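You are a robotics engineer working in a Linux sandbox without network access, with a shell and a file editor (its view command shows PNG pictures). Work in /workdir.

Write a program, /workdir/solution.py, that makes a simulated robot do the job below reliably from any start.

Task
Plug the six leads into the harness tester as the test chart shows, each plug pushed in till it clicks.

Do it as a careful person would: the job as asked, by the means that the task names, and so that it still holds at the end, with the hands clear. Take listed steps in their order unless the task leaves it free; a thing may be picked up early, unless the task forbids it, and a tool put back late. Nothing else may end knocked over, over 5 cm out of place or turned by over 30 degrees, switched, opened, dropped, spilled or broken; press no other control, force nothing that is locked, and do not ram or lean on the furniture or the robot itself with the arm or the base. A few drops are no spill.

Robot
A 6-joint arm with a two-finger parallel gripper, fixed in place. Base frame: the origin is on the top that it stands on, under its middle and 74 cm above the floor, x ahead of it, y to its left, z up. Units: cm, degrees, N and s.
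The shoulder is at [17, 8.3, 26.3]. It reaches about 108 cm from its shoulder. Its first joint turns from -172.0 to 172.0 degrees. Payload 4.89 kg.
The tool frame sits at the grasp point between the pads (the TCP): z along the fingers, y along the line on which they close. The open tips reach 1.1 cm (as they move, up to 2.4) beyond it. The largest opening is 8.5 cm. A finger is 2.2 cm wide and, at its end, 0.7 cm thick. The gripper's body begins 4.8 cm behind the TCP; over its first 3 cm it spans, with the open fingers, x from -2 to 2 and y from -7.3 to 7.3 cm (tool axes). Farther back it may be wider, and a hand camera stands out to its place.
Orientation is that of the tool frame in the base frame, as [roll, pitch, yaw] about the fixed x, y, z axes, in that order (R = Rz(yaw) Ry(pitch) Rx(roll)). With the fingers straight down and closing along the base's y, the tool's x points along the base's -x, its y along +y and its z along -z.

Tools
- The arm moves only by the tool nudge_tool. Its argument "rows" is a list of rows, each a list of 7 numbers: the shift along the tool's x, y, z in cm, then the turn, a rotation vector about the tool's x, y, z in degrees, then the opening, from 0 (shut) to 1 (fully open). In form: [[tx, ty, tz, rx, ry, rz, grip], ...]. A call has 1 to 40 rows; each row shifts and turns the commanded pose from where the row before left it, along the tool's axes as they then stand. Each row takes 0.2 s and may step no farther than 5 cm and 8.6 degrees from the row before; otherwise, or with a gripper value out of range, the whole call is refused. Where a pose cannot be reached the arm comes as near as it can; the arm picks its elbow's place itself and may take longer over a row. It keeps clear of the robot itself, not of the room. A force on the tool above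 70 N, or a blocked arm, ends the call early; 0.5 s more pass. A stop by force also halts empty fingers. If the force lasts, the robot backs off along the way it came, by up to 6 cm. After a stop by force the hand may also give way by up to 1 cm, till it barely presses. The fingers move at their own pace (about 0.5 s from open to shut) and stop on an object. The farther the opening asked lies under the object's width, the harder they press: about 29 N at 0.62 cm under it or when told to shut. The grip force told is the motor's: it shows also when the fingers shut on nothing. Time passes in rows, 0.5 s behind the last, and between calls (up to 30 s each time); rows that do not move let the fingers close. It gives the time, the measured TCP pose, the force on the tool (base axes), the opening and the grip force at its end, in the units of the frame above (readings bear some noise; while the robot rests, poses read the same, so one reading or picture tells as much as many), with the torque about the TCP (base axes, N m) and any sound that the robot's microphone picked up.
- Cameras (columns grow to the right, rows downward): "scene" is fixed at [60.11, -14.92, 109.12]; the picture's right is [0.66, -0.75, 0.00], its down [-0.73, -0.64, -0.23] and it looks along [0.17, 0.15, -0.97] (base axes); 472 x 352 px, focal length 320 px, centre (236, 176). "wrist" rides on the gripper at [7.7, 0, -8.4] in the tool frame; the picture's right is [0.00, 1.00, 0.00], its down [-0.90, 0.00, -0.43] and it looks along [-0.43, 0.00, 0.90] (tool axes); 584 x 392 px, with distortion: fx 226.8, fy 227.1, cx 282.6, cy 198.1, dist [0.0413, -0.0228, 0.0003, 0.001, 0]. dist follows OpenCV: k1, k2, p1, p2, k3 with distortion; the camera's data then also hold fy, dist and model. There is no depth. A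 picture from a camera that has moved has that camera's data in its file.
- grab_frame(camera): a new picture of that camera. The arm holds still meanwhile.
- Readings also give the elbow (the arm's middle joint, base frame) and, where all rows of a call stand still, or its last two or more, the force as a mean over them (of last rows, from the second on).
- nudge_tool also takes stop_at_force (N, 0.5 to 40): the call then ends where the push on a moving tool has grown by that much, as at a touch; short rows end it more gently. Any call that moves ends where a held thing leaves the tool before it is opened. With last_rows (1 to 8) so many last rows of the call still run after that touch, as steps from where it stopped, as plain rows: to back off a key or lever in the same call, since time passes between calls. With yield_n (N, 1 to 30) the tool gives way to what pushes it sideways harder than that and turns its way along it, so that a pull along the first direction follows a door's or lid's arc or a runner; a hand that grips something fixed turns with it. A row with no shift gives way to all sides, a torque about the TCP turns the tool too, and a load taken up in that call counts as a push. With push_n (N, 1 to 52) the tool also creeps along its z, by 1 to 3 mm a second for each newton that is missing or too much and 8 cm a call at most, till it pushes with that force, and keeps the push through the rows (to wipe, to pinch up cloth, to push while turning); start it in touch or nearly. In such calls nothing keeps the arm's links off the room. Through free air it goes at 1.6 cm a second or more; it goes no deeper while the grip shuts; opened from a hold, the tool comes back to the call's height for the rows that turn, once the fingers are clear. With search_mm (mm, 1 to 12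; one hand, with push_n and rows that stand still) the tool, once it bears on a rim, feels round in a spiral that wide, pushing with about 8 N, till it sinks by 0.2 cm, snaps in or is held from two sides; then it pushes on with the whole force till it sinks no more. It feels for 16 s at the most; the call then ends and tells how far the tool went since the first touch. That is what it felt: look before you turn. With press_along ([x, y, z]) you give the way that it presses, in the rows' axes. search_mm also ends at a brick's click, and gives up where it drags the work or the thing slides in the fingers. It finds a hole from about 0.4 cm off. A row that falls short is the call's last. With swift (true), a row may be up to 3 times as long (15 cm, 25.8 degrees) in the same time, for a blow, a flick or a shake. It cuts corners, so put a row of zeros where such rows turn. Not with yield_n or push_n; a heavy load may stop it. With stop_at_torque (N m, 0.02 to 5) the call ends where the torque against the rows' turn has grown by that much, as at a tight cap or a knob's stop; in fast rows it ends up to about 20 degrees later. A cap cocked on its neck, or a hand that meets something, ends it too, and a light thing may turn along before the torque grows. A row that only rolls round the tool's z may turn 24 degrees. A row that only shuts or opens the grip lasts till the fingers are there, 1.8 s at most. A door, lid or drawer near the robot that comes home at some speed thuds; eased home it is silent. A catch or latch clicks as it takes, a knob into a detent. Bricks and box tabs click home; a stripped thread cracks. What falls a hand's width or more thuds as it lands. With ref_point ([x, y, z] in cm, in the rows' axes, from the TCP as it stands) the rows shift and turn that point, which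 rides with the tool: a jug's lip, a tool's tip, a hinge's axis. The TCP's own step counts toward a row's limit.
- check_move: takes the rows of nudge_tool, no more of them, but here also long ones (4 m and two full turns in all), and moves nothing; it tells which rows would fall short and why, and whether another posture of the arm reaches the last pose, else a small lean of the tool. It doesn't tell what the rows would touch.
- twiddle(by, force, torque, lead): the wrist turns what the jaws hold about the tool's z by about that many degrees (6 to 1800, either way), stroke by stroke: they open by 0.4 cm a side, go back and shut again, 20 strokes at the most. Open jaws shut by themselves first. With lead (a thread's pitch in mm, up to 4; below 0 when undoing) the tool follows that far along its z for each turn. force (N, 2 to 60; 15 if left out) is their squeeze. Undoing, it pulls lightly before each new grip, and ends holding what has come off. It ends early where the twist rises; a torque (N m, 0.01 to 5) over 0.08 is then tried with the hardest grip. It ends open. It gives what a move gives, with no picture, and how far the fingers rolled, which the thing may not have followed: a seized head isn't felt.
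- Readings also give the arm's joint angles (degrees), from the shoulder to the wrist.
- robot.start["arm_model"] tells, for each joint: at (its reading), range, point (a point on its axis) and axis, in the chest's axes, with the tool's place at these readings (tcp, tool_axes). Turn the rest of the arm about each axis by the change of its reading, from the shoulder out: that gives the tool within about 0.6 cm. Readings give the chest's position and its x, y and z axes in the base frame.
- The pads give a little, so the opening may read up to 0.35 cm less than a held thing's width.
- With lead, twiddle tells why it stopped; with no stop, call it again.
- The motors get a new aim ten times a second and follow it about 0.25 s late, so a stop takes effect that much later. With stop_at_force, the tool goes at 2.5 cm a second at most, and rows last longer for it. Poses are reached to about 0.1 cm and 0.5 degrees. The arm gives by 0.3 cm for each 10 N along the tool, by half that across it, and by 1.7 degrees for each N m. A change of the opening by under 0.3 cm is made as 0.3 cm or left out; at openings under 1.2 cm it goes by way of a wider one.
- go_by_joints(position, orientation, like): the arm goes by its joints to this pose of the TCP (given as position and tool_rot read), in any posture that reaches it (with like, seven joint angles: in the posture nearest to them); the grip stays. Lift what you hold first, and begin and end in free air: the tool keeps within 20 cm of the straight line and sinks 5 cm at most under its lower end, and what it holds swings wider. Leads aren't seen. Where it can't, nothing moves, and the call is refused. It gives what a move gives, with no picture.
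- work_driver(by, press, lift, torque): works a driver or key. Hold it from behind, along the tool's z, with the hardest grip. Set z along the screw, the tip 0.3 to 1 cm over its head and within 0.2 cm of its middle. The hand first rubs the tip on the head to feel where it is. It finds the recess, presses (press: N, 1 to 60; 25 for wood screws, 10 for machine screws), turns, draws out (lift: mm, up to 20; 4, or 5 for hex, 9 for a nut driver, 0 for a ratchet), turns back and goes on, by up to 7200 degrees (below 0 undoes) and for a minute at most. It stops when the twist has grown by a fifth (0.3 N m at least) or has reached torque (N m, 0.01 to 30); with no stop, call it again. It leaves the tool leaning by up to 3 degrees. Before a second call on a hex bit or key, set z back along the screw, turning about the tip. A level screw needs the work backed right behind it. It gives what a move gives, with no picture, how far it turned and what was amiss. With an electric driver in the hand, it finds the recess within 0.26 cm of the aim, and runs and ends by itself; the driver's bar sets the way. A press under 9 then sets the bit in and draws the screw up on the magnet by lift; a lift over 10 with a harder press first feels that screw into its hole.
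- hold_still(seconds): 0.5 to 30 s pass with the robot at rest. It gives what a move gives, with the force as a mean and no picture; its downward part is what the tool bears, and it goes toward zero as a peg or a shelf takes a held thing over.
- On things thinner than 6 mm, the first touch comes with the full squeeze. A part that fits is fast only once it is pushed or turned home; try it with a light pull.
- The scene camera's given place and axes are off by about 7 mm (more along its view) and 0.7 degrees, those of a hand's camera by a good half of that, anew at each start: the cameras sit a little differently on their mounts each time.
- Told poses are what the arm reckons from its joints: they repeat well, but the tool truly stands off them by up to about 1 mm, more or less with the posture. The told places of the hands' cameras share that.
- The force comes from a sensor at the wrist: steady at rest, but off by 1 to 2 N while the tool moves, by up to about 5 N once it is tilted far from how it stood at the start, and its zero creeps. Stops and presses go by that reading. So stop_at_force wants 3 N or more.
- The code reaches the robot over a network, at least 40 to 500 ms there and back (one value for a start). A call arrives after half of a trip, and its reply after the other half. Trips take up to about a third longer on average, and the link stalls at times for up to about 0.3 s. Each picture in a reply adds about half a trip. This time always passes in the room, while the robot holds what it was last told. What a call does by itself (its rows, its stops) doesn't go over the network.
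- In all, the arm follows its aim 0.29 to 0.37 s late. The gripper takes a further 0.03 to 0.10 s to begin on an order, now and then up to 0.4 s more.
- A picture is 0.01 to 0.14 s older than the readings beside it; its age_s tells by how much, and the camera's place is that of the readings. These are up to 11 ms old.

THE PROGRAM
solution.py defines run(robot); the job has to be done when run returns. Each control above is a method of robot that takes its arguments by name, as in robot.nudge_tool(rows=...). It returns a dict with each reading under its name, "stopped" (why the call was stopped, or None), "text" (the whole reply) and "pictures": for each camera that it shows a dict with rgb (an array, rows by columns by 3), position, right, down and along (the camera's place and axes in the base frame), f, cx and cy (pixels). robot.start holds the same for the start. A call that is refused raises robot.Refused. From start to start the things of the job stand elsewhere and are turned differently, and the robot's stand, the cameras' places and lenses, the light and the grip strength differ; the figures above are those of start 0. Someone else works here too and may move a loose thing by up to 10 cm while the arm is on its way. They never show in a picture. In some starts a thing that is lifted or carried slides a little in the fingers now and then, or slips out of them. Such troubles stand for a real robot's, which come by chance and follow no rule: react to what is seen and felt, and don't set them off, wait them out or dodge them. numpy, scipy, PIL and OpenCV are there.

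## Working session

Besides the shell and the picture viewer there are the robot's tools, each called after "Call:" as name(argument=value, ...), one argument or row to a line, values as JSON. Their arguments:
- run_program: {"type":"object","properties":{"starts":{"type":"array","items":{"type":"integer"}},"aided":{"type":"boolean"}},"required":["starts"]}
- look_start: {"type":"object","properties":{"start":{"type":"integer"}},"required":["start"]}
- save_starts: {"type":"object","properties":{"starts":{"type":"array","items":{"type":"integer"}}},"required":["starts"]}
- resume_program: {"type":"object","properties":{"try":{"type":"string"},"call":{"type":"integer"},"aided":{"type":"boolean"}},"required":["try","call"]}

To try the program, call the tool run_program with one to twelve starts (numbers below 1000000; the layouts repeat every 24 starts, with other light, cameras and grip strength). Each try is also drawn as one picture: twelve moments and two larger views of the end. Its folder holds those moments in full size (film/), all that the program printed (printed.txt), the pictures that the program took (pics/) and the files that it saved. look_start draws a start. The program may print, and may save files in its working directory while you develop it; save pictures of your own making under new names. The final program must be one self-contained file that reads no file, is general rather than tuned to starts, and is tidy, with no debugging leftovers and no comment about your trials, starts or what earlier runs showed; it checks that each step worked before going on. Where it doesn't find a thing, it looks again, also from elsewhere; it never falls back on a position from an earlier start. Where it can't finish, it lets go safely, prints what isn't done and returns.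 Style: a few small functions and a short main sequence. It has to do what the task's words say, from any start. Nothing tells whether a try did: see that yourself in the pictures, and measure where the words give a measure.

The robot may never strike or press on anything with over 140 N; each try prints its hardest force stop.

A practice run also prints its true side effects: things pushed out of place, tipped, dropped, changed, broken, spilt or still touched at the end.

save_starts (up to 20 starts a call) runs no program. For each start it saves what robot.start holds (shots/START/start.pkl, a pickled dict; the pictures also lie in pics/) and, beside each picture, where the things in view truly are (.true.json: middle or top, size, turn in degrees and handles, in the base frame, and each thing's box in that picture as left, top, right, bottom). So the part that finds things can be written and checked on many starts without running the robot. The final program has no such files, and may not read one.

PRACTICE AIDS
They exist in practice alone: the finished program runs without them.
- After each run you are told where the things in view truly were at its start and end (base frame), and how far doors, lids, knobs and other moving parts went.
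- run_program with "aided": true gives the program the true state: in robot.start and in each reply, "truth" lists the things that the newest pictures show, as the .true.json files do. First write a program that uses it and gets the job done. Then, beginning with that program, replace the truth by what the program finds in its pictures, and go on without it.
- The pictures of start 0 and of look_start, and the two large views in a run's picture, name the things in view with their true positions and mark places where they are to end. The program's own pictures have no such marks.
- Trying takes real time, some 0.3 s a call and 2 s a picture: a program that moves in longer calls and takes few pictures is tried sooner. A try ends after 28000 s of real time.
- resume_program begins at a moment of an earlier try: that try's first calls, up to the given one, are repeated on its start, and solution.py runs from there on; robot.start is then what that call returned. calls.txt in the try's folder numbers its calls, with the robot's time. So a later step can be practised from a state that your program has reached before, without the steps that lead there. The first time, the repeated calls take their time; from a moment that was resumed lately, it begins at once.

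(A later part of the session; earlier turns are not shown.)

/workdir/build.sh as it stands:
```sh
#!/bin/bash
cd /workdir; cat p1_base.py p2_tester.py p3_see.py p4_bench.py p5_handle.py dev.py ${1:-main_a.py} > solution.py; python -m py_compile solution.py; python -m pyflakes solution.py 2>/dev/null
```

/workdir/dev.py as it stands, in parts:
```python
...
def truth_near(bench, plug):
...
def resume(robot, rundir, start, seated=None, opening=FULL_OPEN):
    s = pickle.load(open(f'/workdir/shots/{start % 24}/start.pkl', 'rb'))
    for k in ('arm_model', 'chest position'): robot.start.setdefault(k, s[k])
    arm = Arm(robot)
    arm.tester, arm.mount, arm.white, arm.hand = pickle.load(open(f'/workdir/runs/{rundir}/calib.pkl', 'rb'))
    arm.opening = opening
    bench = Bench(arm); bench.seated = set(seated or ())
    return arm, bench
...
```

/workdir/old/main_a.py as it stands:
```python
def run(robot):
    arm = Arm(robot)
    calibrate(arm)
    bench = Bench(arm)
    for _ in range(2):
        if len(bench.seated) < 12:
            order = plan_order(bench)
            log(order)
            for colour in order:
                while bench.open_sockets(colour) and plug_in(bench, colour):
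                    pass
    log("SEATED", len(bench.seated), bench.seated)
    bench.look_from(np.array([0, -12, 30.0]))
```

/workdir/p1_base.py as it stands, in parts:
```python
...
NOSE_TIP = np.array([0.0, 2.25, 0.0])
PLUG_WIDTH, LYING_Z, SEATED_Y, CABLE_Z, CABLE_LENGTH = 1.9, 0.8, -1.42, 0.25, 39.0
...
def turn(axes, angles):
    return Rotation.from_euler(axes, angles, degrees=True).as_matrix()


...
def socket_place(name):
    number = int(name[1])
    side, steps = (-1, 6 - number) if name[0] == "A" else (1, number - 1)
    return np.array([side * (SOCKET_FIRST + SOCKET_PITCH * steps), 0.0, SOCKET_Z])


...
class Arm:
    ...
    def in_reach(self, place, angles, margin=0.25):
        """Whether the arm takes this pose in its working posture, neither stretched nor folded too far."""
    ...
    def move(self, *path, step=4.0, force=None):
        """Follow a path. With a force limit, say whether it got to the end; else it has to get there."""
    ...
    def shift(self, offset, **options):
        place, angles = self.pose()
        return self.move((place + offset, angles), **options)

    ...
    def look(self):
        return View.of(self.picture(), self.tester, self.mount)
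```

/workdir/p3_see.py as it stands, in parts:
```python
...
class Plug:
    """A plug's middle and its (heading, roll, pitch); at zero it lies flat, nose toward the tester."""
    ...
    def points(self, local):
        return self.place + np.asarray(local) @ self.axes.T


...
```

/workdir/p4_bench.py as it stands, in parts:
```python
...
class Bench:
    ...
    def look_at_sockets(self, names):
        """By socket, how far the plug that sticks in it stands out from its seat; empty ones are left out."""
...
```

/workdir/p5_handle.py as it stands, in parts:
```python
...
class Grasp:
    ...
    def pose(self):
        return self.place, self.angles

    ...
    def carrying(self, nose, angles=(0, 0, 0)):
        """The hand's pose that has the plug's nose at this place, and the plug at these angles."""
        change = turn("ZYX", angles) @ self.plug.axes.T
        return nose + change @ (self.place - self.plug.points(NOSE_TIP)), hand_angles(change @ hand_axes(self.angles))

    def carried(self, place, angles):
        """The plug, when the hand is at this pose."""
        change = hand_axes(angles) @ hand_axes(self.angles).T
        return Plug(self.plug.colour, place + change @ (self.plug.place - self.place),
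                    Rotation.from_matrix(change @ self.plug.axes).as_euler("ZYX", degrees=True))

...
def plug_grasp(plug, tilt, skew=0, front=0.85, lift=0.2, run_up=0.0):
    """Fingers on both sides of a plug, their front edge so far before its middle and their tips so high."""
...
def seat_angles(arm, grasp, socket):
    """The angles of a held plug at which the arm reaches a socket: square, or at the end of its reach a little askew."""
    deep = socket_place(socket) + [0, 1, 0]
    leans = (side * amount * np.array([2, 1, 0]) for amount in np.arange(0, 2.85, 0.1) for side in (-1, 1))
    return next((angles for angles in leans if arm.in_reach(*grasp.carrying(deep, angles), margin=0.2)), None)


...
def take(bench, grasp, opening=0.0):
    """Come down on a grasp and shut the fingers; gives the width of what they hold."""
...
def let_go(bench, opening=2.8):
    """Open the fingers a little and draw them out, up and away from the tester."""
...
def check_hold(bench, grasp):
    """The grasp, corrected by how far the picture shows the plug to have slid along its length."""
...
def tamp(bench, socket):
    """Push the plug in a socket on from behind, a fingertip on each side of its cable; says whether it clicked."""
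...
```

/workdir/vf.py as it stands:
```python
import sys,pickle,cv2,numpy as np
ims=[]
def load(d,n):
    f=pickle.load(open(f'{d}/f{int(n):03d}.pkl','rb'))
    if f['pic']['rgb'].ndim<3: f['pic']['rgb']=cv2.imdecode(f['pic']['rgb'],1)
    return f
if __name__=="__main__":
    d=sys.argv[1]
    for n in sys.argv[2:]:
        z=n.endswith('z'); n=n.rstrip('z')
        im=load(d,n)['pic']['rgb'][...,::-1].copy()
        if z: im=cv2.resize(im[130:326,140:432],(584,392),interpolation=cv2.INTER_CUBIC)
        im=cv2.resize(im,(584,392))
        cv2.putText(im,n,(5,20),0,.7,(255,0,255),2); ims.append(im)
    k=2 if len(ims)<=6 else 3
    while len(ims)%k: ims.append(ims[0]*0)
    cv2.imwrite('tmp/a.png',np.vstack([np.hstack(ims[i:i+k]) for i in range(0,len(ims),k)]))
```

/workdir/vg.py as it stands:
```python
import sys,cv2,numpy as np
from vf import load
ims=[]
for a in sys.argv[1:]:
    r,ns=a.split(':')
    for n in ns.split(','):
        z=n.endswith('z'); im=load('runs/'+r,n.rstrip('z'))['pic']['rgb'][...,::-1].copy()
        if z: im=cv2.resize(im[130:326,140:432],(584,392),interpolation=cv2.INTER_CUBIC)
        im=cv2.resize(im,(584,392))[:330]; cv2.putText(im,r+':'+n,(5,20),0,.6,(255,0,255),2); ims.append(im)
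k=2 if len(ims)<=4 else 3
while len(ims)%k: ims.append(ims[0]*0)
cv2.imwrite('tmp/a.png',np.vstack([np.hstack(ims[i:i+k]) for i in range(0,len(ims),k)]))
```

View /workdir/tmp/a.png

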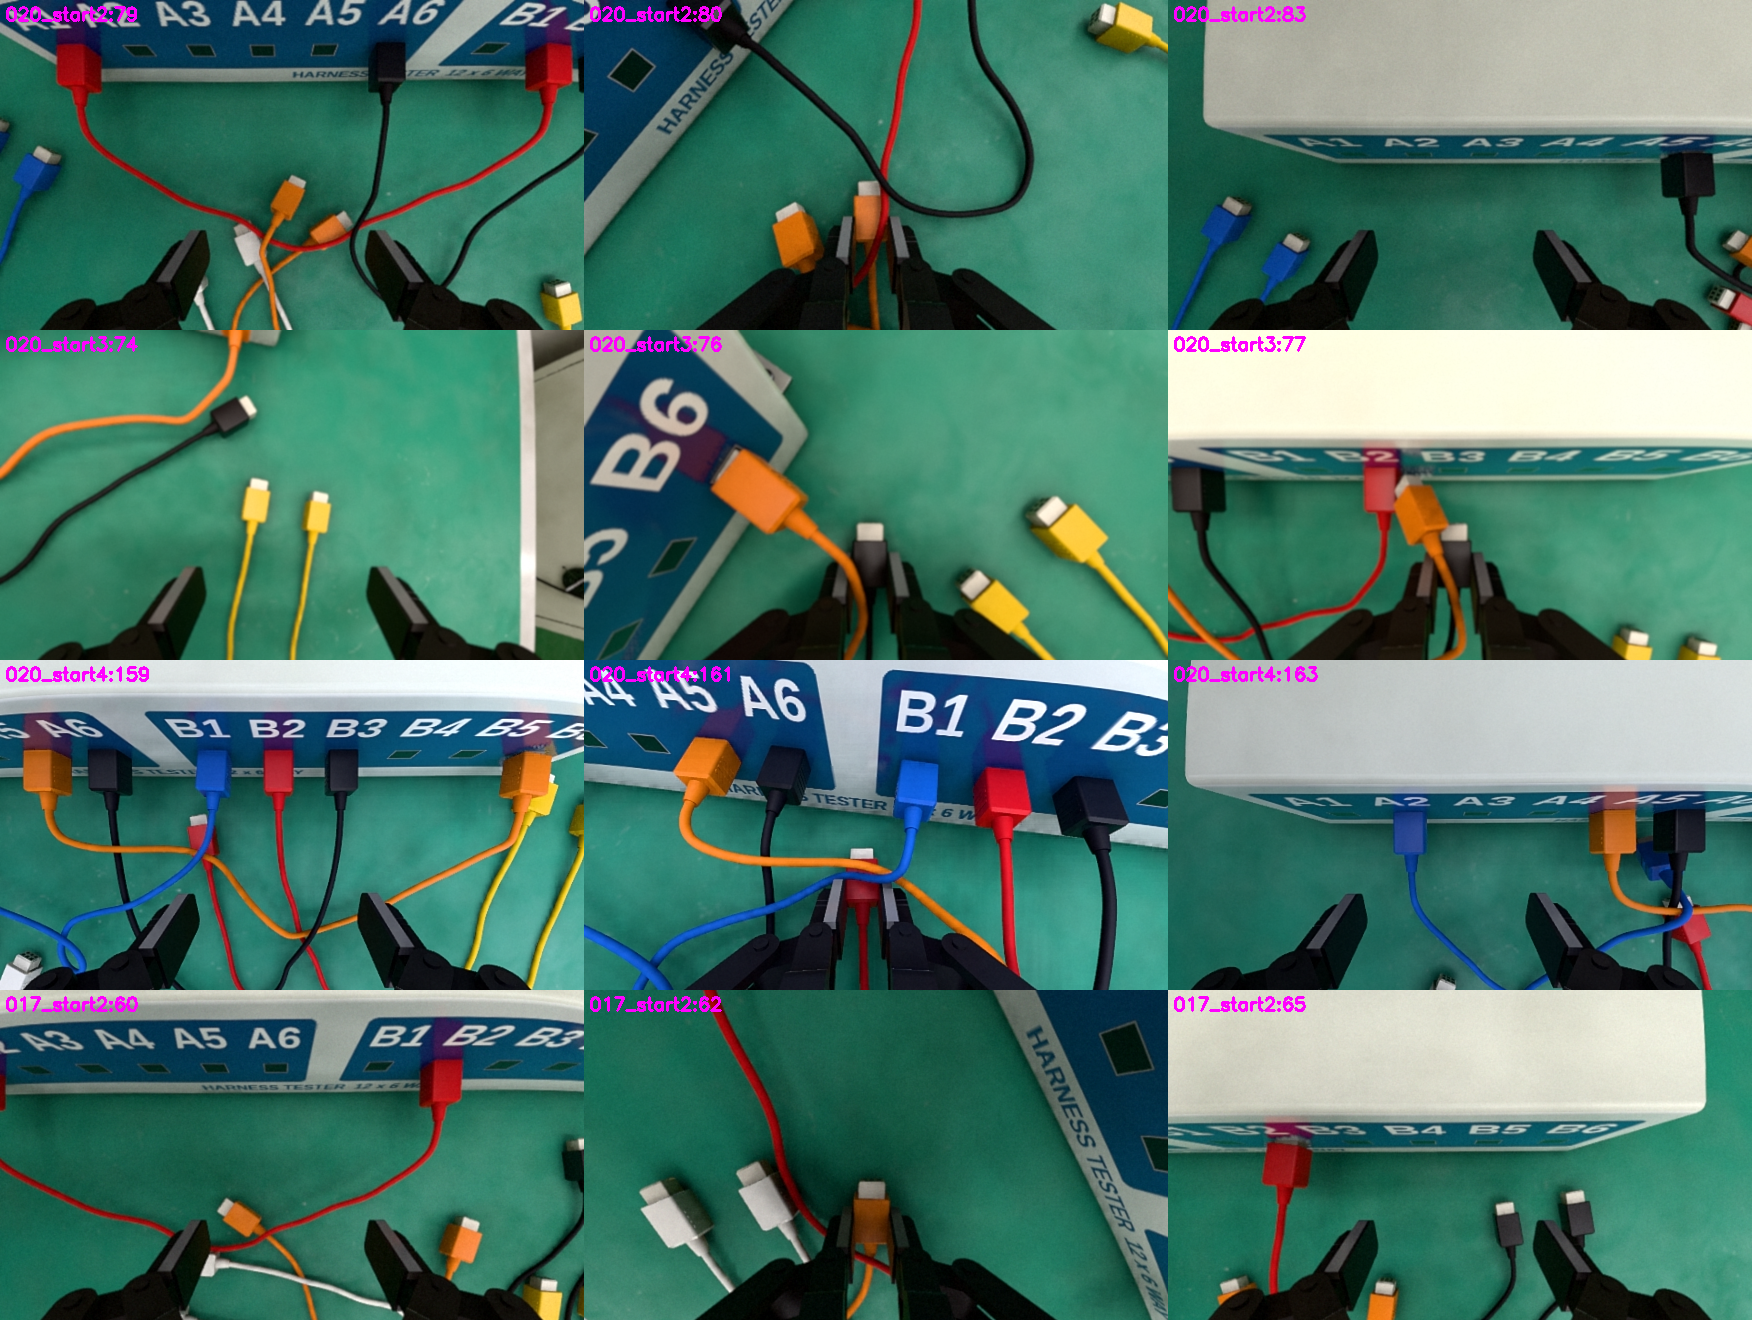

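```bash
cd /workdir
cp p5_handle.py old/p5_handle_v5.py; cp main_a.py old/main_a_v5.py
cat > main_x.py <<'E'
def run(robot):
    arm, bench = resume(robot, '023_start3', 3, ['A1', 'B2', 'A5', 'A6', 'B3'], 0.0)
    mouth = socket_place('B6')
    plug = Plug('orange', np.array([-5.0, -25.62, 0.8]), np.array([-91.0, 0, 0]))
    grasp = plug_grasp(plug, 32)
    grasp = check_hold(bench, grasp)
    print('lean', seat_angles(arm, grasp, 'B6'))
    def nose(): return (grasp.carried(*arm.pose()).points(NOSE_TIP) - mouth).round(2)
    def F(): return (turn('z', -arm.tester[2]) @ arm.reply['wrist_force']).round(0)
    for share in (0.5, 0.2, 0.0, 1.0):
        lean = next(a for a in (-t * np.array([1, share, 0]) for t in np.arange(0, 12, 0.1)) if arm.in_reach(*grasp.carrying(mouth + [0, 1, 0], a), margin=0.2))
        for x, z in ((0, -0.1), (0.15, -0.1), (-0.15, -0.1), (0, -0.35)):
            arm.sounds.clear()
            arm.move(grasp.carrying(mouth + [x, -0.7, z], lean), step=0.5, force=25)
            arm.shift([0, 2.5, 0], step=0.12, force=5)
            out = [f'{lean.round(1)} {x} {z}', nose()]
            for r in (0.12, 0.25):
                if nose()[1] > 0.38: break
                p, a = arm.pose()
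                ring = [(p + [r * np.cos(t), 0.3, r * np.sin(t)], a) for t in np.linspace(0, 2 * np.pi, 9)]
                arm.move((p + [0, 0.3, 0], a), *ring, (p + [0, 0.3, 0], a), step=0.1)
                out += ['ring', nose()[1], F()[1]]
                arm.shift([0, -0.3, 0], step=0.3)
                arm.shift([0, 2.5, 0], step=0.12, force=5)
                out += [nose()]
            if nose()[1] > 0.25:
                arm.shift([0, 2.0, 0], step=0.15, force=20)
                out += ['hard', nose(), arm.sounds[:]]
            print(*out)
            arm.shift([0, -1.8, 0], step=0.4, force=35)
        grasp = check_hold(bench, grasp)
E
./build.sh main_x.py
```

```text
(no output)
```

Call:
resume_program(
  try="023_start3",
  call=199,
  aided=true,
)

```text
start 3: the program ran to its end; ended at 742 s after 149 calls; force stops 0; side effects: ht orange b is still touched; picture: runs/024_start3/film.png
truly, at the start (base frame, cm): red lead middle [78.2, -2.7, 0.3]; red plug middle [76.8, 9.6, 0.8], turned -6.0 degrees; red plug middle [82.4, 8.9, 0.8], turned -6.0 degrees; blue lead middle [37.7, 8.5, 0.3]; blue plug middle [36.4, 20.8, 0.8], turned -7.0 degrees; blue plug middle [41.9, 20.2, 0.8], turned -7.0 degrees; yellow lead middle [102.8, -7.0, 0.3]; yellow plug middle [102.0, 5.4, 0.8], turned -9.0 degrees; yellow plug middle [107.5, 4.5, 0.8], turned -9.0 degrees; white lead middle [54.6, -6.7, 0.3]; white plug middle [55.4, 5.7, 0.8], turned -17.0 degrees; white plug middle [60.7, 4.1, 0.8], turned -17.0 degrees; orange lead middle [71.8, 4.3, 0.3]; orange plug middle [70.7, 16.7, 0.8], turned -8.0 degrees; orange plug middle [76.2, 15.9, 0.8], turned -8.0 degrees; black lead middle [96.5, 0.3, 0.3]
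truly, at the end (base frame, cm): red lead middle [67.7, 9.8, 3.3]; red plug middle [83.7, 18.1, 4.6], turned 0.0 degrees; blue lead middle [37.7, 8.5, 0.3]; yellow plug middle [102.0, 5.4, 0.8], turned -9.0 degrees; yellow plug middle [107.5, 4.5, 0.8], turned -9.0 degrees; white lead middle [61.2, -5.9, 0.3]; white plug middle [74.8, 1.9, 0.8], turned -49.0 degrees; orange lead middle [83.4, 8.4, 2.9]; orange plug middle [68.3, 18.1, 4.6], turned 0.0 degrees; orange plug middle [100.5, 15.5, 4.1], turned -3.0 degrees; black lead middle [81.2, 6.8, 2.3]; black plug middle [72.5, 18.1, 4.6], turned 0.0 degrees; black plug middle [87.9, 18.1, 4.6], turned 0.0 degrees; test chart middle [76.1, 43.5, 18.5], turned -4.0 degrees
lean [-4.6 -2.3 -0. ]
[-4.6 -2.3 -0. ] 0 -0.1 [-0.01 -0.12 -0.11] ring -0.11 -6.0 [-0.03 -0.12 -0.1 ] ring 0.05 -5.0 [-0.06  0.06  0.16]
[-4.6 -2.3 -0. ] 0.15 -0.1 [ 0.14 -0.05  0.06] ring -0.03 -5.0 [ 0.13 -0.09  0.01] ring 0.04 -5.0 [-0.04 -0.    0.1 ]
[-4.6 -2.3 -0. ] -0.15 -0.1 [-0.15 -0.11 -0.08] ring -0.11 -6.0 [-0.09 -0.12 -0.08] ring 0.05 -4.0 [-0.06 -0.07  0.05]
[-4.6 -2.3 -0. ] 0 -0.35 [-0.   -0.13 -0.32] ring -0.12 -7.0 [-0.01 -0.11 -0.38] ring -0.12 -6.0 [-0.   -0.13 -0.38]
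[-6.  -1.2 -0. ] 0 -0.1 [-0.05 -0.09  0.01] ring 0.03 -3.0 [-0.07 -0.01  0.  ] ring 0.09 -4.0 [-0.07  0.03  0.01]
[-6.  -1.2 -0. ] 0.15 -0.1 [ 0.24 -0.05 -0.04] ring -0.04 -7.0 [ 0.22 -0.05 -0.04] ring 0.09 -5.0 [-0.02  0.04 -0.01]
[-6.  -1.2 -0. ] -0.15 -0.1 [-0.07 -0.06  0.01] ring 0.04 -4.0 [-0.09  0.03 -0.03] ring 0.11 -4.0 [-0.06  0.11 -0.02]
[-6.  -1.2 -0. ] 0 -0.35 [-0.02 -0.15 -0.37] ring -0.16 -6.0 [-0.01 -0.15 -0.37] ring -0.01 -4.0 [-0.05 -0.03 -0.08]
[-7.7 -0.  -0. ] 0 -0.1 [-0.06  0.1  -0.06] ring 0.12 -6.0 [-0.05  0.12 -0.06] ring 0.13 -6.0 [-0.06  0.14 -0.05]
[-7.7 -0.  -0. ] 0.15 -0.1 [-0.03 -0.04 -0.04] ring 0.09 -4.0 [-0.04  0.13 -0.07] ring 0.14 -5.0 [-0.04  0.12 -0.07]
[-7.7 -0.  -0. ] -0.15 -0.1 [-0.06 -0.11 -0.07] ring 0.06 -3.0 [-0.08 -0.05 -0.06] ring 0.05 -3.0 [-0.08  0.08 -0.06]
[-7.7 -0.  -0. ] 0 -0.35 [-0.02 -0.2  -0.31] ring -0.01 -4.0 [-0.   -0.21 -0.31] ring 0.03 -2.0 [-0.06 -0.09 -0.13]
[-3.3 -3.3 -0. ] 0 -0.1 [-0.05 -0.02 -0.09] ring -0.0 -5.0 [-0.05 -0.02 -0.09] ring 0.0 -5.0 [-0.05 -0.02 -0.09]
[-3.3 -3.3 -0. ] 0.15 -0.1 [-0.06 -0.1  -0.11] ring -0.01 -4.0 [-0.05  0.01 -0.11] ring 0.03 -5.0 [-0.05 -0.05 -0.11]
[-3.3 -3.3 -0. ] -0.15 -0.1 [-0.07 -0.   -0.12] ring 0.01 -6.0 [-0.06 -0.   -0.11] ring 0.05 -5.0 [-0.08  0.05 -0.09]
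[-3.3 -3.3 -0. ] 0 -0.35 [-0.01 -0.16 -0.36] ring -0.15 -5.0 [-0.02 -0.16 -0.3 ] ring -0.01 -3.0 [-0.03 -0.02 -0.1 ]
```

```bash
cd /workdir && cat > main_x.py <<'E'
def run(robot):
    arm, bench = resume(robot, '023_start3', 3, ['A1', 'B2', 'A5', 'A6', 'B3'], 0.0)
    mouth = socket_place('B4')
    plug = Plug('orange', np.array([-5.0, -25.62, 0.8]), np.array([-91.0, 0, 0]))
    grasp = plug_grasp(plug, 32)
    grasp = check_hold(bench, grasp)
    def nose(): return (grasp.carried(*arm.pose()).points(NOSE_TIP) - mouth).round(2)
    def F(): return (turn('z', -arm.tester[2]) @ arm.reply['wrist_force']).round(0)
    for lean in ((0, 0, 0), (-3, 0, 0), (3, 0, 0), (0, -3, 0), (0, 3, 0), (-6, 0, 0), (0, -6, 0), (-4.2, -2.1, 0), (-3.2, -3.2, 0), (0, 0, 5), (0, 0, -5), (0, 0, 0)):
        arm.sounds.clear()
        arm.move(grasp.carrying(mouth + [-0.05, -0.7, -0.05], lean), step=0.5, force=25)
        arm.shift([0, 0.5, 0], step=0.3)
        out = [lean, nose(), F()[1], '|']
        for i in range(10):
            arm.shift([0, 0.17, 0], step=0.3)
            out += [f'{nose()[1]:.2f}:{-F()[1]:.0f}']
            if arm.sounds or F()[1] < -21: break
        print(*out, arm.sounds, nose(), F(), arm.reply['grip_width'])
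        arm.shift([0, -2.3, 0], step=0.4, force=35)
        grasp = check_hold(bench, grasp)
E
./build.sh main_x.py
```

```text
(no output)
```

Call:
resume_program(
  try="023_start3",
  call=199,
  aided=true,
)

```text
start 3: the program ran to its end; ended at 562 s after 138 calls; force stops 0; side effects: ht orange b is still touched; picture: runs/025_start3/film.png
truly, at the start (base frame, cm): red lead middle [78.2, -2.7, 0.3]; red plug middle [76.8, 9.6, 0.8], turned -6.0 degrees; red plug middle [82.4, 8.9, 0.8], turned -6.0 degrees; blue lead middle [37.7, 8.5, 0.3]; blue plug middle [36.4, 20.8, 0.8], turned -7.0 degrees; blue plug middle [41.9, 20.2, 0.8], turned -7.0 degrees; yellow lead middle [102.8, -7.0, 0.3]; yellow plug middle [102.0, 5.4, 0.8], turned -9.0 degrees; yellow plug middle [107.5, 4.5, 0.8], turned -9.0 degrees; white lead middle [54.6, -6.7, 0.3]; white plug middle [55.4, 5.7, 0.8], turned -17.0 degrees; white plug middle [60.7, 4.1, 0.8], turned -17.0 degrees; orange lead middle [71.8, 4.3, 0.3]; orange plug middle [70.7, 16.7, 0.8], turned -8.0 degrees; orange plug middle [76.2, 15.9, 0.8], turned -8.0 degrees; black lead middle [96.5, 0.3, 0.3]
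truly, at the end (base frame, cm): red lead middle [67.6, 9.8, 3.1]; red plug middle [83.7, 18.1, 4.6], turned 0.0 degrees; blue lead middle [37.7, 8.5, 0.3]; yellow lead middle [102.8, -7.0, 0.3]; yellow plug middle [102.0, 5.4, 0.8], turned -9.0 degrees; yellow plug middle [107.5, 4.5, 0.8], turned -9.0 degrees; white lead middle [61.2, -5.9, 0.3]; white plug middle [74.8, 1.9, 0.8], turned -50.0 degrees; orange lead middle [80.4, 6.7, 2.7]; orange plug middle [68.3, 18.1, 4.6], turned 0.0 degrees; orange plug middle [92.1, 16.1, 4.2], turned 0.0 degrees; black lead middle [80.6, 6.6, 2.5]; black plug middle [72.5, 18.1, 4.6], turned 0.0 degrees; black plug middle [87.9, 18.1, 4.6], turned 0.0 degrees; test chart middle [76.1, 43.5, 18.5], turned -4.0 degrees
(0, 0, 0) [-0.   -0.24 -0.01] -0.0 | -0.08:1 -0.08:4 -0.08:8 -0.08:11 -0.08:15 -0.07:18 -0.06:21 -0.06:23 [] [ 0.02 -0.06  0.02] [ -1. -23.  -1.] 1.88
(-3, 0, 0) [ 0.02 -0.17  0.04] -0.0 | -0.10:2 -0.09:6 -0.09:9 -0.09:14 -0.05:16 -0.04:21 -0.01:23 [] [-0.03 -0.01  0.06] [ -1. -23.   0.] 1.91
(3, 0, 0) [-0.08 -0.22 -0.07] -1.0 | -0.05:2 -0.04:6 -0.04:8 -0.04:11 -0.03:16 -0.02:19 -0.02:22 [] [-0.04 -0.02 -0.03] [ -1. -22.   1.] 1.88
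(0, -3, 0) [-0.11 -0.21 -0.05] -0.0 | -0.07:1 -0.07:5 -0.07:9 -0.06:11 -0.04:15 -0.04:18 -0.04:22 [] [-0.1  -0.04 -0.06] [ -2. -22.  -0.] 1.88
(0, 3, 0) [-0.04 -0.18 -0.04] -1.0 | -0.10:3 -0.09:5 -0.09:9 -0.09:12 -0.09:15 -0.07:19 -0.07:22 [] [-0.01 -0.07  0.01] [ -2. -22.   2.] 1.88
(-6, 0, 0) [-0.07 -0.26 -0.1 ] -0.0 | -0.11:2 -0.11:6 -0.11:8 -0.10:12 -0.10:15 -0.07:19 -0.07:21 -0.06:25 [] [-0.06 -0.06 -0.06] [  0. -25.   1.] 1.88
(0, -6, 0) [-0.05 -0.18 -0.01] -1.0 | -0.06:0 -0.05:5 -0.05:7 -0.05:10 -0.04:14 -0.03:17 -0.03:21 -0.03:24 [] [ 0.02 -0.03 -0.  ] [ -2. -24.   1.] 1.88
(-4.2, -2.1, 0) [-0.07 -0.26 -0.02] 0.0 | -0.12:-0 -0.11:5 -0.10:8 -0.10:13 -0.10:15 -0.12:19 -0.10:22 [] [-0.03 -0.1  -0.04] [ -2. -22.   1.] 1.88
(-3.2, -3.2, 0) [-0.01 -0.25 -0.08] -0.0 | -0.06:2 -0.06:6 -0.06:10 -0.04:14 -0.05:16 -0.05:19 -0.04:23 [] [-0.02 -0.04 -0.05] [ -1. -23.  -1.] 1.88
(0, 0, 5) [-0.03 -0.26 -0.02] -0.0 | -0.12:3 -0.12:5 -0.11:10 -0.10:13 -0.11:14 -0.13:19 -0.12:22 [] [-0.02 -0.12 -0.  ] [ -2. -22.  -0.] 1.88
(0, 0, -5) [-0.04 -0.13 -0.01] -0.0 | 0.02:1 0.02:4 0.02:7 0.02:11 0.04:15 0.05:17 0.05:20 0.11:24 [] [-0.01  0.11  0.06] [ -2. -24.   2.] 1.88
(0, 0, 0) [-0.09 -0.23 -0.12] 0.0 | -0.09:0 -0.04:4 -0.04:5 -0.03:10 -0.04:13 -0.01:17 -0.01:19 0.00:23 [] [-0.06  0.   -0.14] [ -1. -23.  -1.] 1.88
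```

```bash
cd /workdir && cut -c1-130 runs/025_start3/log.txt | head -14; python vg.py 025_start3:1z,2z,2,13z; python - <<'E'
from vf import load
f=load('runs/025_start3',2)
for t in f['truth']: print({k:v for k,v in t.items() if k!='box'})
E
```

```text
[c1 f1 t416 w1] hold 1.88 slid -0.09 0.75 TRUE d[ 0.09 -0.14 -0.29] yaw -5 tilt 90 z [5.0, 6.7]
[c13 f2 t432 w12] hold 1.88 slid 0.01 0.77 TRUE d[-0.    0.01 -0.3 ] yaw 0 tilt 89 z [3.4, 5.1]
[c24 f3 t444 w20] hold 1.91 slid 0.0 0.78 TRUE d[-0.04 -0.05 -0.35] yaw -2 tilt 88 z [3.4, 5.2]
[c35 f4 t455 w27] hold 1.88 slid -0.05 0.77 TRUE d[-0.02 -0.05 -0.26] yaw 3 tilt 88 z [3.4, 5.2]
[c46 f5 t466 w34] hold 1.88 slid -0.02 0.75 TRUE d[ 0.06 -0.06 -0.33] yaw 1 tilt 87 z [3.3, 5.2]
[c57 f6 t478 w41] hold 1.88 slid 0.04 0.75 TRUE d[-0.01  0.02 -0.3 ] yaw 0 tilt 88 z [3.3, 5.2]
[c69 f7 t490 w51] hold 1.88 slid -0.02 0.75 TRUE d[ 0.01 -0.02 -0.27] yaw -5 tilt 87 z [3.2, 5.1]
[c81 f8 t503 w60] hold 1.88 slid -0.03 0.75 TRUE d[ 0.12 -0.07 -0.33] yaw 1 tilt 87 z [3.2, 5.2]
[c92 f9 t514 w68] hold 1.88 slid 0.05 0.78 TRUE d[ 0.04 -0.04 -0.32] yaw -3 tilt 87 z [3.3, 5.2]
[c103 f10 t526 w77] hold 1.88 slid -0.03 0.76 TRUE d[ 0.04 -0.03 -0.31] yaw -3 tilt 87 z [3.2, 5.2]
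[c114 f11 t537 w84] hold 1.88 slid 0.03 0.76 TRUE d[-0.02  0.06 -0.28] yaw 1 tilt 92 z [3.2, 4.9]
[c126 f12 t550 w93] hold 1.88 slid -0.03 0.75 TRUE d[-0.01 -0.05 -0.32] yaw 0 tilt 80 z [3.3, 5.7]
[c138 f13 t562 w100] hold 1.88 slid 0.02 0.76 TRUE d[-0.02 -0.01 -0.28] yaw 0 tilt 85 z [3.1, 5.2]
{'name': 'red lead', 'centre': [67.7, 9.8, 3.2], 'corners': [[82.6, 12.6, 4.0], [83.7, 16.0, 4.6], [51.5, 16.0, 4.6], [52.7, 12.6, 4.1]], 'top_z': 4.6}
{'name': 'red plug', 'centre': [83.7, 18.1, 4.6], 'size': [1.9, 1.6, 4.6], 'yaw': 0.0, 'tilt': 90, 'foot_top_z': [3.8, 5.4]}
{'name': 'blue lead', 'centre': [37.7, 8.5, 0.3], 'corners': [[41.7, 18.1, 0.8], [36.1, 18.7, 0.8], [35.1, 0.7, 0.2], [39.0, 0.3, 0.2]], 'top_z': 0.8}
{'name': 'yellow plug', 'centre': [102.0, 5.4, 0.8], 'size': [1.9, 1.6, 4.6], 'yaw': -9.0, 'tilt': 90, 'foot_top_z': [0.0, 1.6]}
{'name': 'yellow plug', 'centre': [107.5, 4.5, 0.8], 'size': [1.9, 1.6, 4.6], 'yaw': -9.0, 'tilt': 90, 'foot_top_z': [0.0, 1.6]}
{'name': 'white lead', 'centre': [61.2, -5.9, 0.3], 'corners': [[73.2, 0.6, 0.8], [54.6, 4.9, 0.8], [57.7, -13.1, 0.2], [61.8, -13.4, 0.2]], 'top_z': 0.8}
{'name': 'white plug', 'centre': [74.8, 1.9, 0.8], 'size': [1.9, 1.6, 4.6], 'yaw': -49.0, 'tilt': 90, 'foot_top_z': [0.0, 1.6]}
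{'name': 'orange lead', 'centre': [80.4, 6.7, 2.6], 'corners': [[92.1, 14.0, 4.3], [68.3, 16.0, 4.6], [76.8, 2.0, 1.5], [83.8, 1.1, 1.4]], 'top_z': 4.6}
{'name': 'orange plug', 'centre': [68.3, 18.1, 4.6], 'size': [1.9, 1.6, 4.6], 'yaw': 0.0, 'tilt': 90, 'foot_top_z': [3.8, 5.4]}
{'name': 'orange plug', 'centre': [92.1, 16.1, 4.2], 'size': [1.9, 1.6, 4.6], 'yaw': 0.0, 'tilt': 89, 'foot_top_z': [3.4, 5.1]}
{'name': 'black lead', 'centre': [80.6, 6.7, 2.5], 'corners': [[83.9, 0.1, 0.6], [87.9, 16.0, 4.6], [72.5, 16.0, 4.6], [78.9, -0.6, 0.4]], 'top_z': 4.6}
{'name': 'black plug', 'centre': [72.5, 18.1, 4.6], 'size': [1.9, 1.6, 4.6], 'yaw': 0.0, 'tilt': 90, 'foot_top_z': [3.8, 5.4]}
{'name': 'black plug', 'centre': [87.9, 18.1, 4.6], 'size': [1.9, 1.6, 4.6], 'yaw': 0.0, 'tilt': 90, 'foot_top_z': [3.8, 5.4]}
{'name': 'test chart', 'centre': [76.1, 43.5, 18.5], 'size': [42.0, 25.3, 36.9], 'yaw': -4.0, 'tilt': 0, 'foot_top_z': [0.0, 36.9]}
```

View /workdir/tmp/a.png

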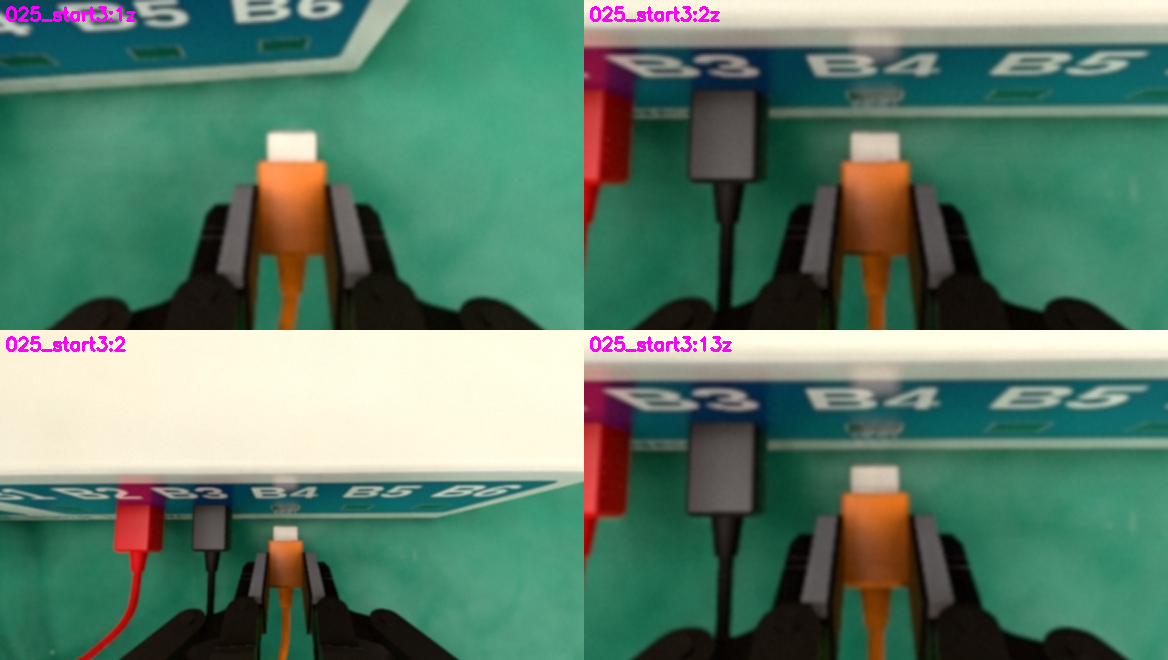

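```bash
cd /workdir && sed -i 's/grasp = plug_grasp(plug, 32)/grasp = plug_grasp(plug, 32, lift=0.5)/' main_x.py && ./build.sh main_x.py
```

```text
(no output)
```

Call:
resume_program(
  try="023_start3",
  call=199,
  aided=true,
)

```text
start 3: the program ran to its end; ended at 579 s after 156 calls; force stops 0; side effects: ht orange b is still touched; picture: runs/026_start3/film.png
truly, at the start (base frame, cm): red lead middle [78.2, -2.7, 0.3]; red plug middle [76.8, 9.6, 0.8], turned -6.0 degrees; red plug middle [82.4, 8.9, 0.8], turned -6.0 degrees; blue lead middle [37.7, 8.5, 0.3]; blue plug middle [36.4, 20.8, 0.8], turned -7.0 degrees; blue plug middle [41.9, 20.2, 0.8], turned -7.0 degrees; yellow lead middle [102.8, -7.0, 0.3]; yellow plug middle [102.0, 5.4, 0.8], turned -9.0 degrees; yellow plug middle [107.5, 4.5, 0.8], turned -9.0 degrees; white lead middle [54.6, -6.7, 0.3]; white plug middle [55.4, 5.7, 0.8], turned -17.0 degrees; white plug middle [60.7, 4.1, 0.8], turned -17.0 degrees; orange lead middle [71.8, 4.3, 0.3]; orange plug middle [70.7, 16.7, 0.8], turned -8.0 degrees; orange plug middle [76.2, 15.9, 0.8], turned -8.0 degrees; black lead middle [96.5, 0.3, 0.3]
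truly, at the end (base frame, cm): red lead middle [67.6, 9.8, 3.1]; red plug middle [83.7, 18.1, 4.6], turned 0.0 degrees; blue lead middle [37.7, 8.5, 0.3]; yellow lead middle [102.8, -7.0, 0.3]; yellow plug middle [102.0, 5.4, 0.8], turned -9.0 degrees; yellow plug middle [107.5, 4.5, 0.8], turned -9.0 degrees; white lead middle [61.2, -5.9, 0.3]; white plug middle [74.8, 1.9, 0.8], turned -49.0 degrees; orange lead middle [80.3, 6.8, 2.6]; orange plug middle [68.3, 18.1, 4.6], turned 0.0 degrees; orange plug middle [92.1, 16.2, 4.5], turned 0.0 degrees; black lead middle [80.6, 6.6, 2.5]; black plug middle [72.5, 18.1, 4.6], turned 0.0 degrees; black plug middle [87.9, 18.1, 4.6], turned 0.0 degrees; test chart middle [76.1, 43.5, 18.5], turned -4.0 degrees
(0, 0, 0) [-0.03 -0.24 -0.01] -0.0 | -0.10:1 0.03:3 0.08:4 0.17:7 0.19:9 0.33:11 0.37:13 0.43:15 0.83:10 ['snap'] [-0.07  0.83 -0.07] [ -2. -10.  -1.] 1.88
(-3, 0, 0) [-0.06 -0.18 -0.11] -1.0 | -0.09:2 0.02:3 0.12:5 0.17:8 0.27:9 0.31:11 0.36:13 0.42:16 0.78:12 ['snap'] [-0.08  0.78 -0.06] [ -3. -12.   2.] 1.88
(3, 0, 0) [-0.1  -0.21 -0.03] -0.0 | -0.08:1 0.03:3 0.11:4 0.17:8 0.28:9 0.30:10 0.36:13 0.42:15 0.81:11 ['snap'] [-0.09  0.81 -0.1 ] [ -2. -11.  -0.] 1.88
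(0, -3, 0) [-0.08 -0.19 -0.07] -1.0 | -0.09:1 0.05:3 0.09:5 0.10:8 0.10:11 0.10:15 0.10:19 0.13:22 [] [-0.07  0.13 -0.07] [ -2. -22.   0.] 1.88
(0, 3, 0) [-0.01 -0.23 -0.07] -1.0 | -0.10:2 0.02:3 0.10:5 0.11:8 0.12:10 0.12:15 0.12:17 0.11:20 0.12:25 [] [-0.05  0.12 -0.09] [ -6. -25.   2.] 1.88
(-6, 0, 0) [ 0.01 -0.16 -0.05] -0.0 | -0.11:1 -0.00:4 0.09:6 0.15:8 0.22:10 0.27:13 0.29:15 0.33:17 0.34:19 0.39:23 [] [-0.05  0.39 -0.07] [ -2. -23.  -2.] 1.88
(0, -6, 0) [-0.02 -0.17 -0.02] -1.0 | -0.10:3 0.01:4 0.06:6 0.07:9 0.07:12 0.07:16 0.08:18 0.07:23 [] [-0.05  0.07 -0.06] [ -2. -23.  -0.] 1.88
(-4.2, -2.1, 0) [-0.07 -0.15 -0.11] -0.0 | -0.09:2 0.04:3 0.07:4 0.12:7 0.13:11 0.13:15 0.13:18 0.21:19 0.26:22 [] [-0.08  0.26 -0.06] [ -2. -22.   0.] 1.88
(-3.2, -3.2, 0) [ 0.02 -0.25 -0.08] -0.0 | -0.09:2 -0.01:3 0.07:7 0.06:9 0.11:13 0.12:15 0.12:18 0.12:23 [] [-0.06  0.12 -0.1 ] [ -2. -23.  -0.] 1.88
(0, 0, 5) [-0.03 -0.26 -0.02] -1.0 | -0.08:2 0.00:4 0.11:6 0.14:9 0.22:9 0.26:12 0.29:15 0.34:17 0.38:20 0.76:16 ['snap'] [-0.06  0.76 -0.03] [ -1. -16.   0.] 1.88
(0, 0, -5) [-0.06 -0.15 -0.05] -0.0 | -0.08:2 0.03:3 0.12:5 0.15:7 0.19:10 0.23:13 0.26:15 0.26:20 0.30:23 [] [-0.05  0.3  -0.05] [ -3. -23.  -1.] 1.88
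(0, 0, 0) [-0.04 -0.23 -0.17] -1.0 | -0.10:2 -0.01:3 0.07:5 0.13:9 0.27:9 0.30:11 0.37:13 0.41:15 0.79:10 ['snap'] [-0.04  0.79 -0.06] [ -2. -10.   2.] 1.88
```

```bash
cd /workdir
cat > main_x.py <<'E'
def run(robot):
    arm, bench = resume(robot, '023_start3', 3, ['A1', 'B2', 'A5', 'A6', 'B3'], 0.0)
    mouth = socket_place('B4')
    plug = Plug('orange', np.array([-5.0, -25.62, 0.8]), np.array([-91.0, 0, 0]))
    grasp = check_hold(bench, plug_grasp(plug, 32, lift=0.5))
    def nose(): return (grasp.carried(*arm.pose()).points(NOSE_TIP) - mouth).round(2)
    def F(): return (turn('z', -arm.tester[2]) @ arm.reply['wrist_force']).round(0)
    arm.move(grasp.carrying(mouth + [-0.05, -0.7, -0.05]), step=0.5, force=25)
    arm.shift([0, 2.5, 0], step=0.15, force=22)
    let_go(bench)
    grasp = plug_grasp(Plug('orange', mouth + [0, SEATED_Y, 0], np.zeros(3)), 46)
    take(bench, grasp)
    arm.shift([0, -2.3, 0], step=0.4, force=35)
    mouth = socket_place('B6')
    seat = Plug('orange', mouth + [0, SEATED_Y, 0], np.zeros(3))
    def T():
        arm.look(); return truth_near(bench, seat)[5:45]
    for share, margin, x, z, force in ((0, 0.2, 0, -0.05, 22), (0, 0.1, 0, -0.05, 30), (0.12, 0.2, -0.1, -0.05, 30), (0, 0.2, -0.1, -0.2, 30), (0.12, 0.1, 0.1, 0.1, 22), (0, 0.05, 0, -0.05, 30)):
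        grasp = check_hold(bench, grasp)
        lean = next(a for a in (-t * np.array([1, share, 0]) for t in np.arange(0, 12, 0.1)) if arm.in_reach(*grasp.carrying(mouth + [0, 0.6, 0], a), margin=margin))
        arm.sounds.clear()
        arm.move(grasp.carrying(mouth + [x, -0.7, z], lean), step=0.5, force=25)
        out = [lean.round(1), x, z, force, nose(), grasp.carried(*arm.pose()).angles.round(1)]
        arm.shift([0, 3, 0], step=0.15, force=force)
        out += ['->', nose(), arm.sounds[:], T()]
        if not arm.sounds and nose()[1] > 0.28:
            let_go(bench)
            out += ['\n   free', T()]
            out += ['\n   tamp', tamp(bench, 'B6'), bench.look_at_sockets(['B6']), T()]
            grasp = plug_grasp(Plug('orange', mouth + [0, SEATED_Y, 0], np.array([-6.4, 0, 0])), 46)
            take(bench, grasp)
        print(*out)
        arm.shift([0, -2.3, 0], step=0.4, force=35)
E
./build.sh main_x.py
```

```text
(no output)
```

Call:
resume_program(
  try="023_start3",
  call=199,
  aided=true,
)

```text
start 3: the program ran to its end; ended at 556 s after 80 calls; force stops 0; side effects: ht orange b is still touched; picture: runs/027_start3/film.png
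truly, at the start (base frame, cm): red lead middle [78.2, -2.7, 0.3]; red plug middle [76.8, 9.6, 0.8], turned -6.0 degrees; red plug middle [82.4, 8.9, 0.8], turned -6.0 degrees; blue lead middle [37.7, 8.5, 0.3]; blue plug middle [36.4, 20.8, 0.8], turned -7.0 degrees; blue plug middle [41.9, 20.2, 0.8], turned -7.0 degrees; yellow lead middle [102.8, -7.0, 0.3]; yellow plug middle [102.0, 5.4, 0.8], turned -9.0 degrees; yellow plug middle [107.5, 4.5, 0.8], turned -9.0 degrees; white lead middle [54.6, -6.7, 0.3]; white plug middle [55.4, 5.7, 0.8], turned -17.0 degrees; white plug middle [60.7, 4.1, 0.8], turned -17.0 degrees; orange lead middle [71.8, 4.3, 0.3]; orange plug middle [70.7, 16.7, 0.8], turned -8.0 degrees; orange plug middle [76.2, 15.9, 0.8], turned -8.0 degrees; black lead middle [96.5, 0.3, 0.3]
truly, at the end (base frame, cm): red lead middle [67.6, 9.8, 3.3]; red plug middle [83.7, 18.1, 4.6], turned 0.0 degrees; blue lead middle [37.7, 8.5, 0.3]; blue plug middle [36.4, 20.8, 0.8], turned -7.0 degrees; blue plug middle [41.9, 20.2, 0.8], turned -7.0 degrees; yellow lead middle [102.8, -7.0, 0.3]; white lead middle [61.2, -5.9, 0.3]; white plug middle [74.8, 1.9, 0.8], turned -49.0 degrees; orange lead middle [83.6, 9.4, 3.2]; orange plug middle [68.3, 18.1, 4.6], turned 0.0 degrees; orange plug middle [100.3, 17.8, 4.5], turned -4.0 degrees; black lead middle [81.2, 6.8, 2.4]; black plug middle [72.5, 18.1, 4.6], turned 0.0 degrees; black plug middle [87.9, 18.1, 4.6], turned 0.0 degrees; test chart middle [76.1, 43.5, 18.5], turned -4.0 degrees
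[-5.7 -0.  -0. ] 0 -0.05 22 [ 0.03 -0.7  -0.08] [-5.8 -0.1  0. ] -> [ 0.02  0.48 -0.1 ] [] d[-0.25 -0.4  -0.05] yaw -5 tilt 90 z [3 
   free d[-0.25 -0.4  -0.05] yaw -5 tilt 90 z [3 
   tamp True {'B6': np.float64(0.05000000000000082)} d[-0.05  0.   -0.05] yaw 0 tilt 90 z [3.
[-5.5 -0.  -0. ] 0 -0.05 30 [ 0.02 -0.69 -0.08] [-5.7  0.3  0. ] -> [ 0.03  0.55 -0.03] [] d[-0.15 -0.4  -0.05] yaw -4 tilt 90 z [3 
   free d[-0.15 -0.4  -0.05] yaw -4 tilt 90 z [3 
   tamp True {'B6': np.float64(0.020000000000000795)} d[-0.05  0.   -0.05] yaw 0 tilt 90 z [3.
[-5.2 -0.6 -0. ] -0.1 -0.05 30 [-0.09 -0.7  -0.1 ] [-5.1 -0.3  0.1] -> [0.04 0.81 0.03] ['snap'] d[-0.15 -0.1  -0.05] yaw -4 tilt 89 z [3
[-5.8 -0.  -0. ] -0.1 -0.2 30 [-0.13 -1.26 -0.47] [-5.8 -0.1 -0.6] -> [-0.14 -0.2  -0.43] ['pop'] d[-0.35 -1.   -0.45] yaw -5 tilt 89 z [3
[-5.  -0.6 -0. ] 0.1 0.1 22 [ 0.01 -0.66  0.12] [-5.  -0.4 -0.2] -> [0.01 0.72 0.05] ['snap'] d[-0.15 -0.1  -0.05] yaw -4 tilt 90 z [3
[-5.4 -0.  -0. ] 0 -0.05 30 [-0.   -0.8  -0.12] [-5.2 -0.1 -0.1] -> [ 0.04  0.76 -0.04] ['snap'] d[-0.15 -0.1  -0.05] yaw -4 tilt 90 z [3
```

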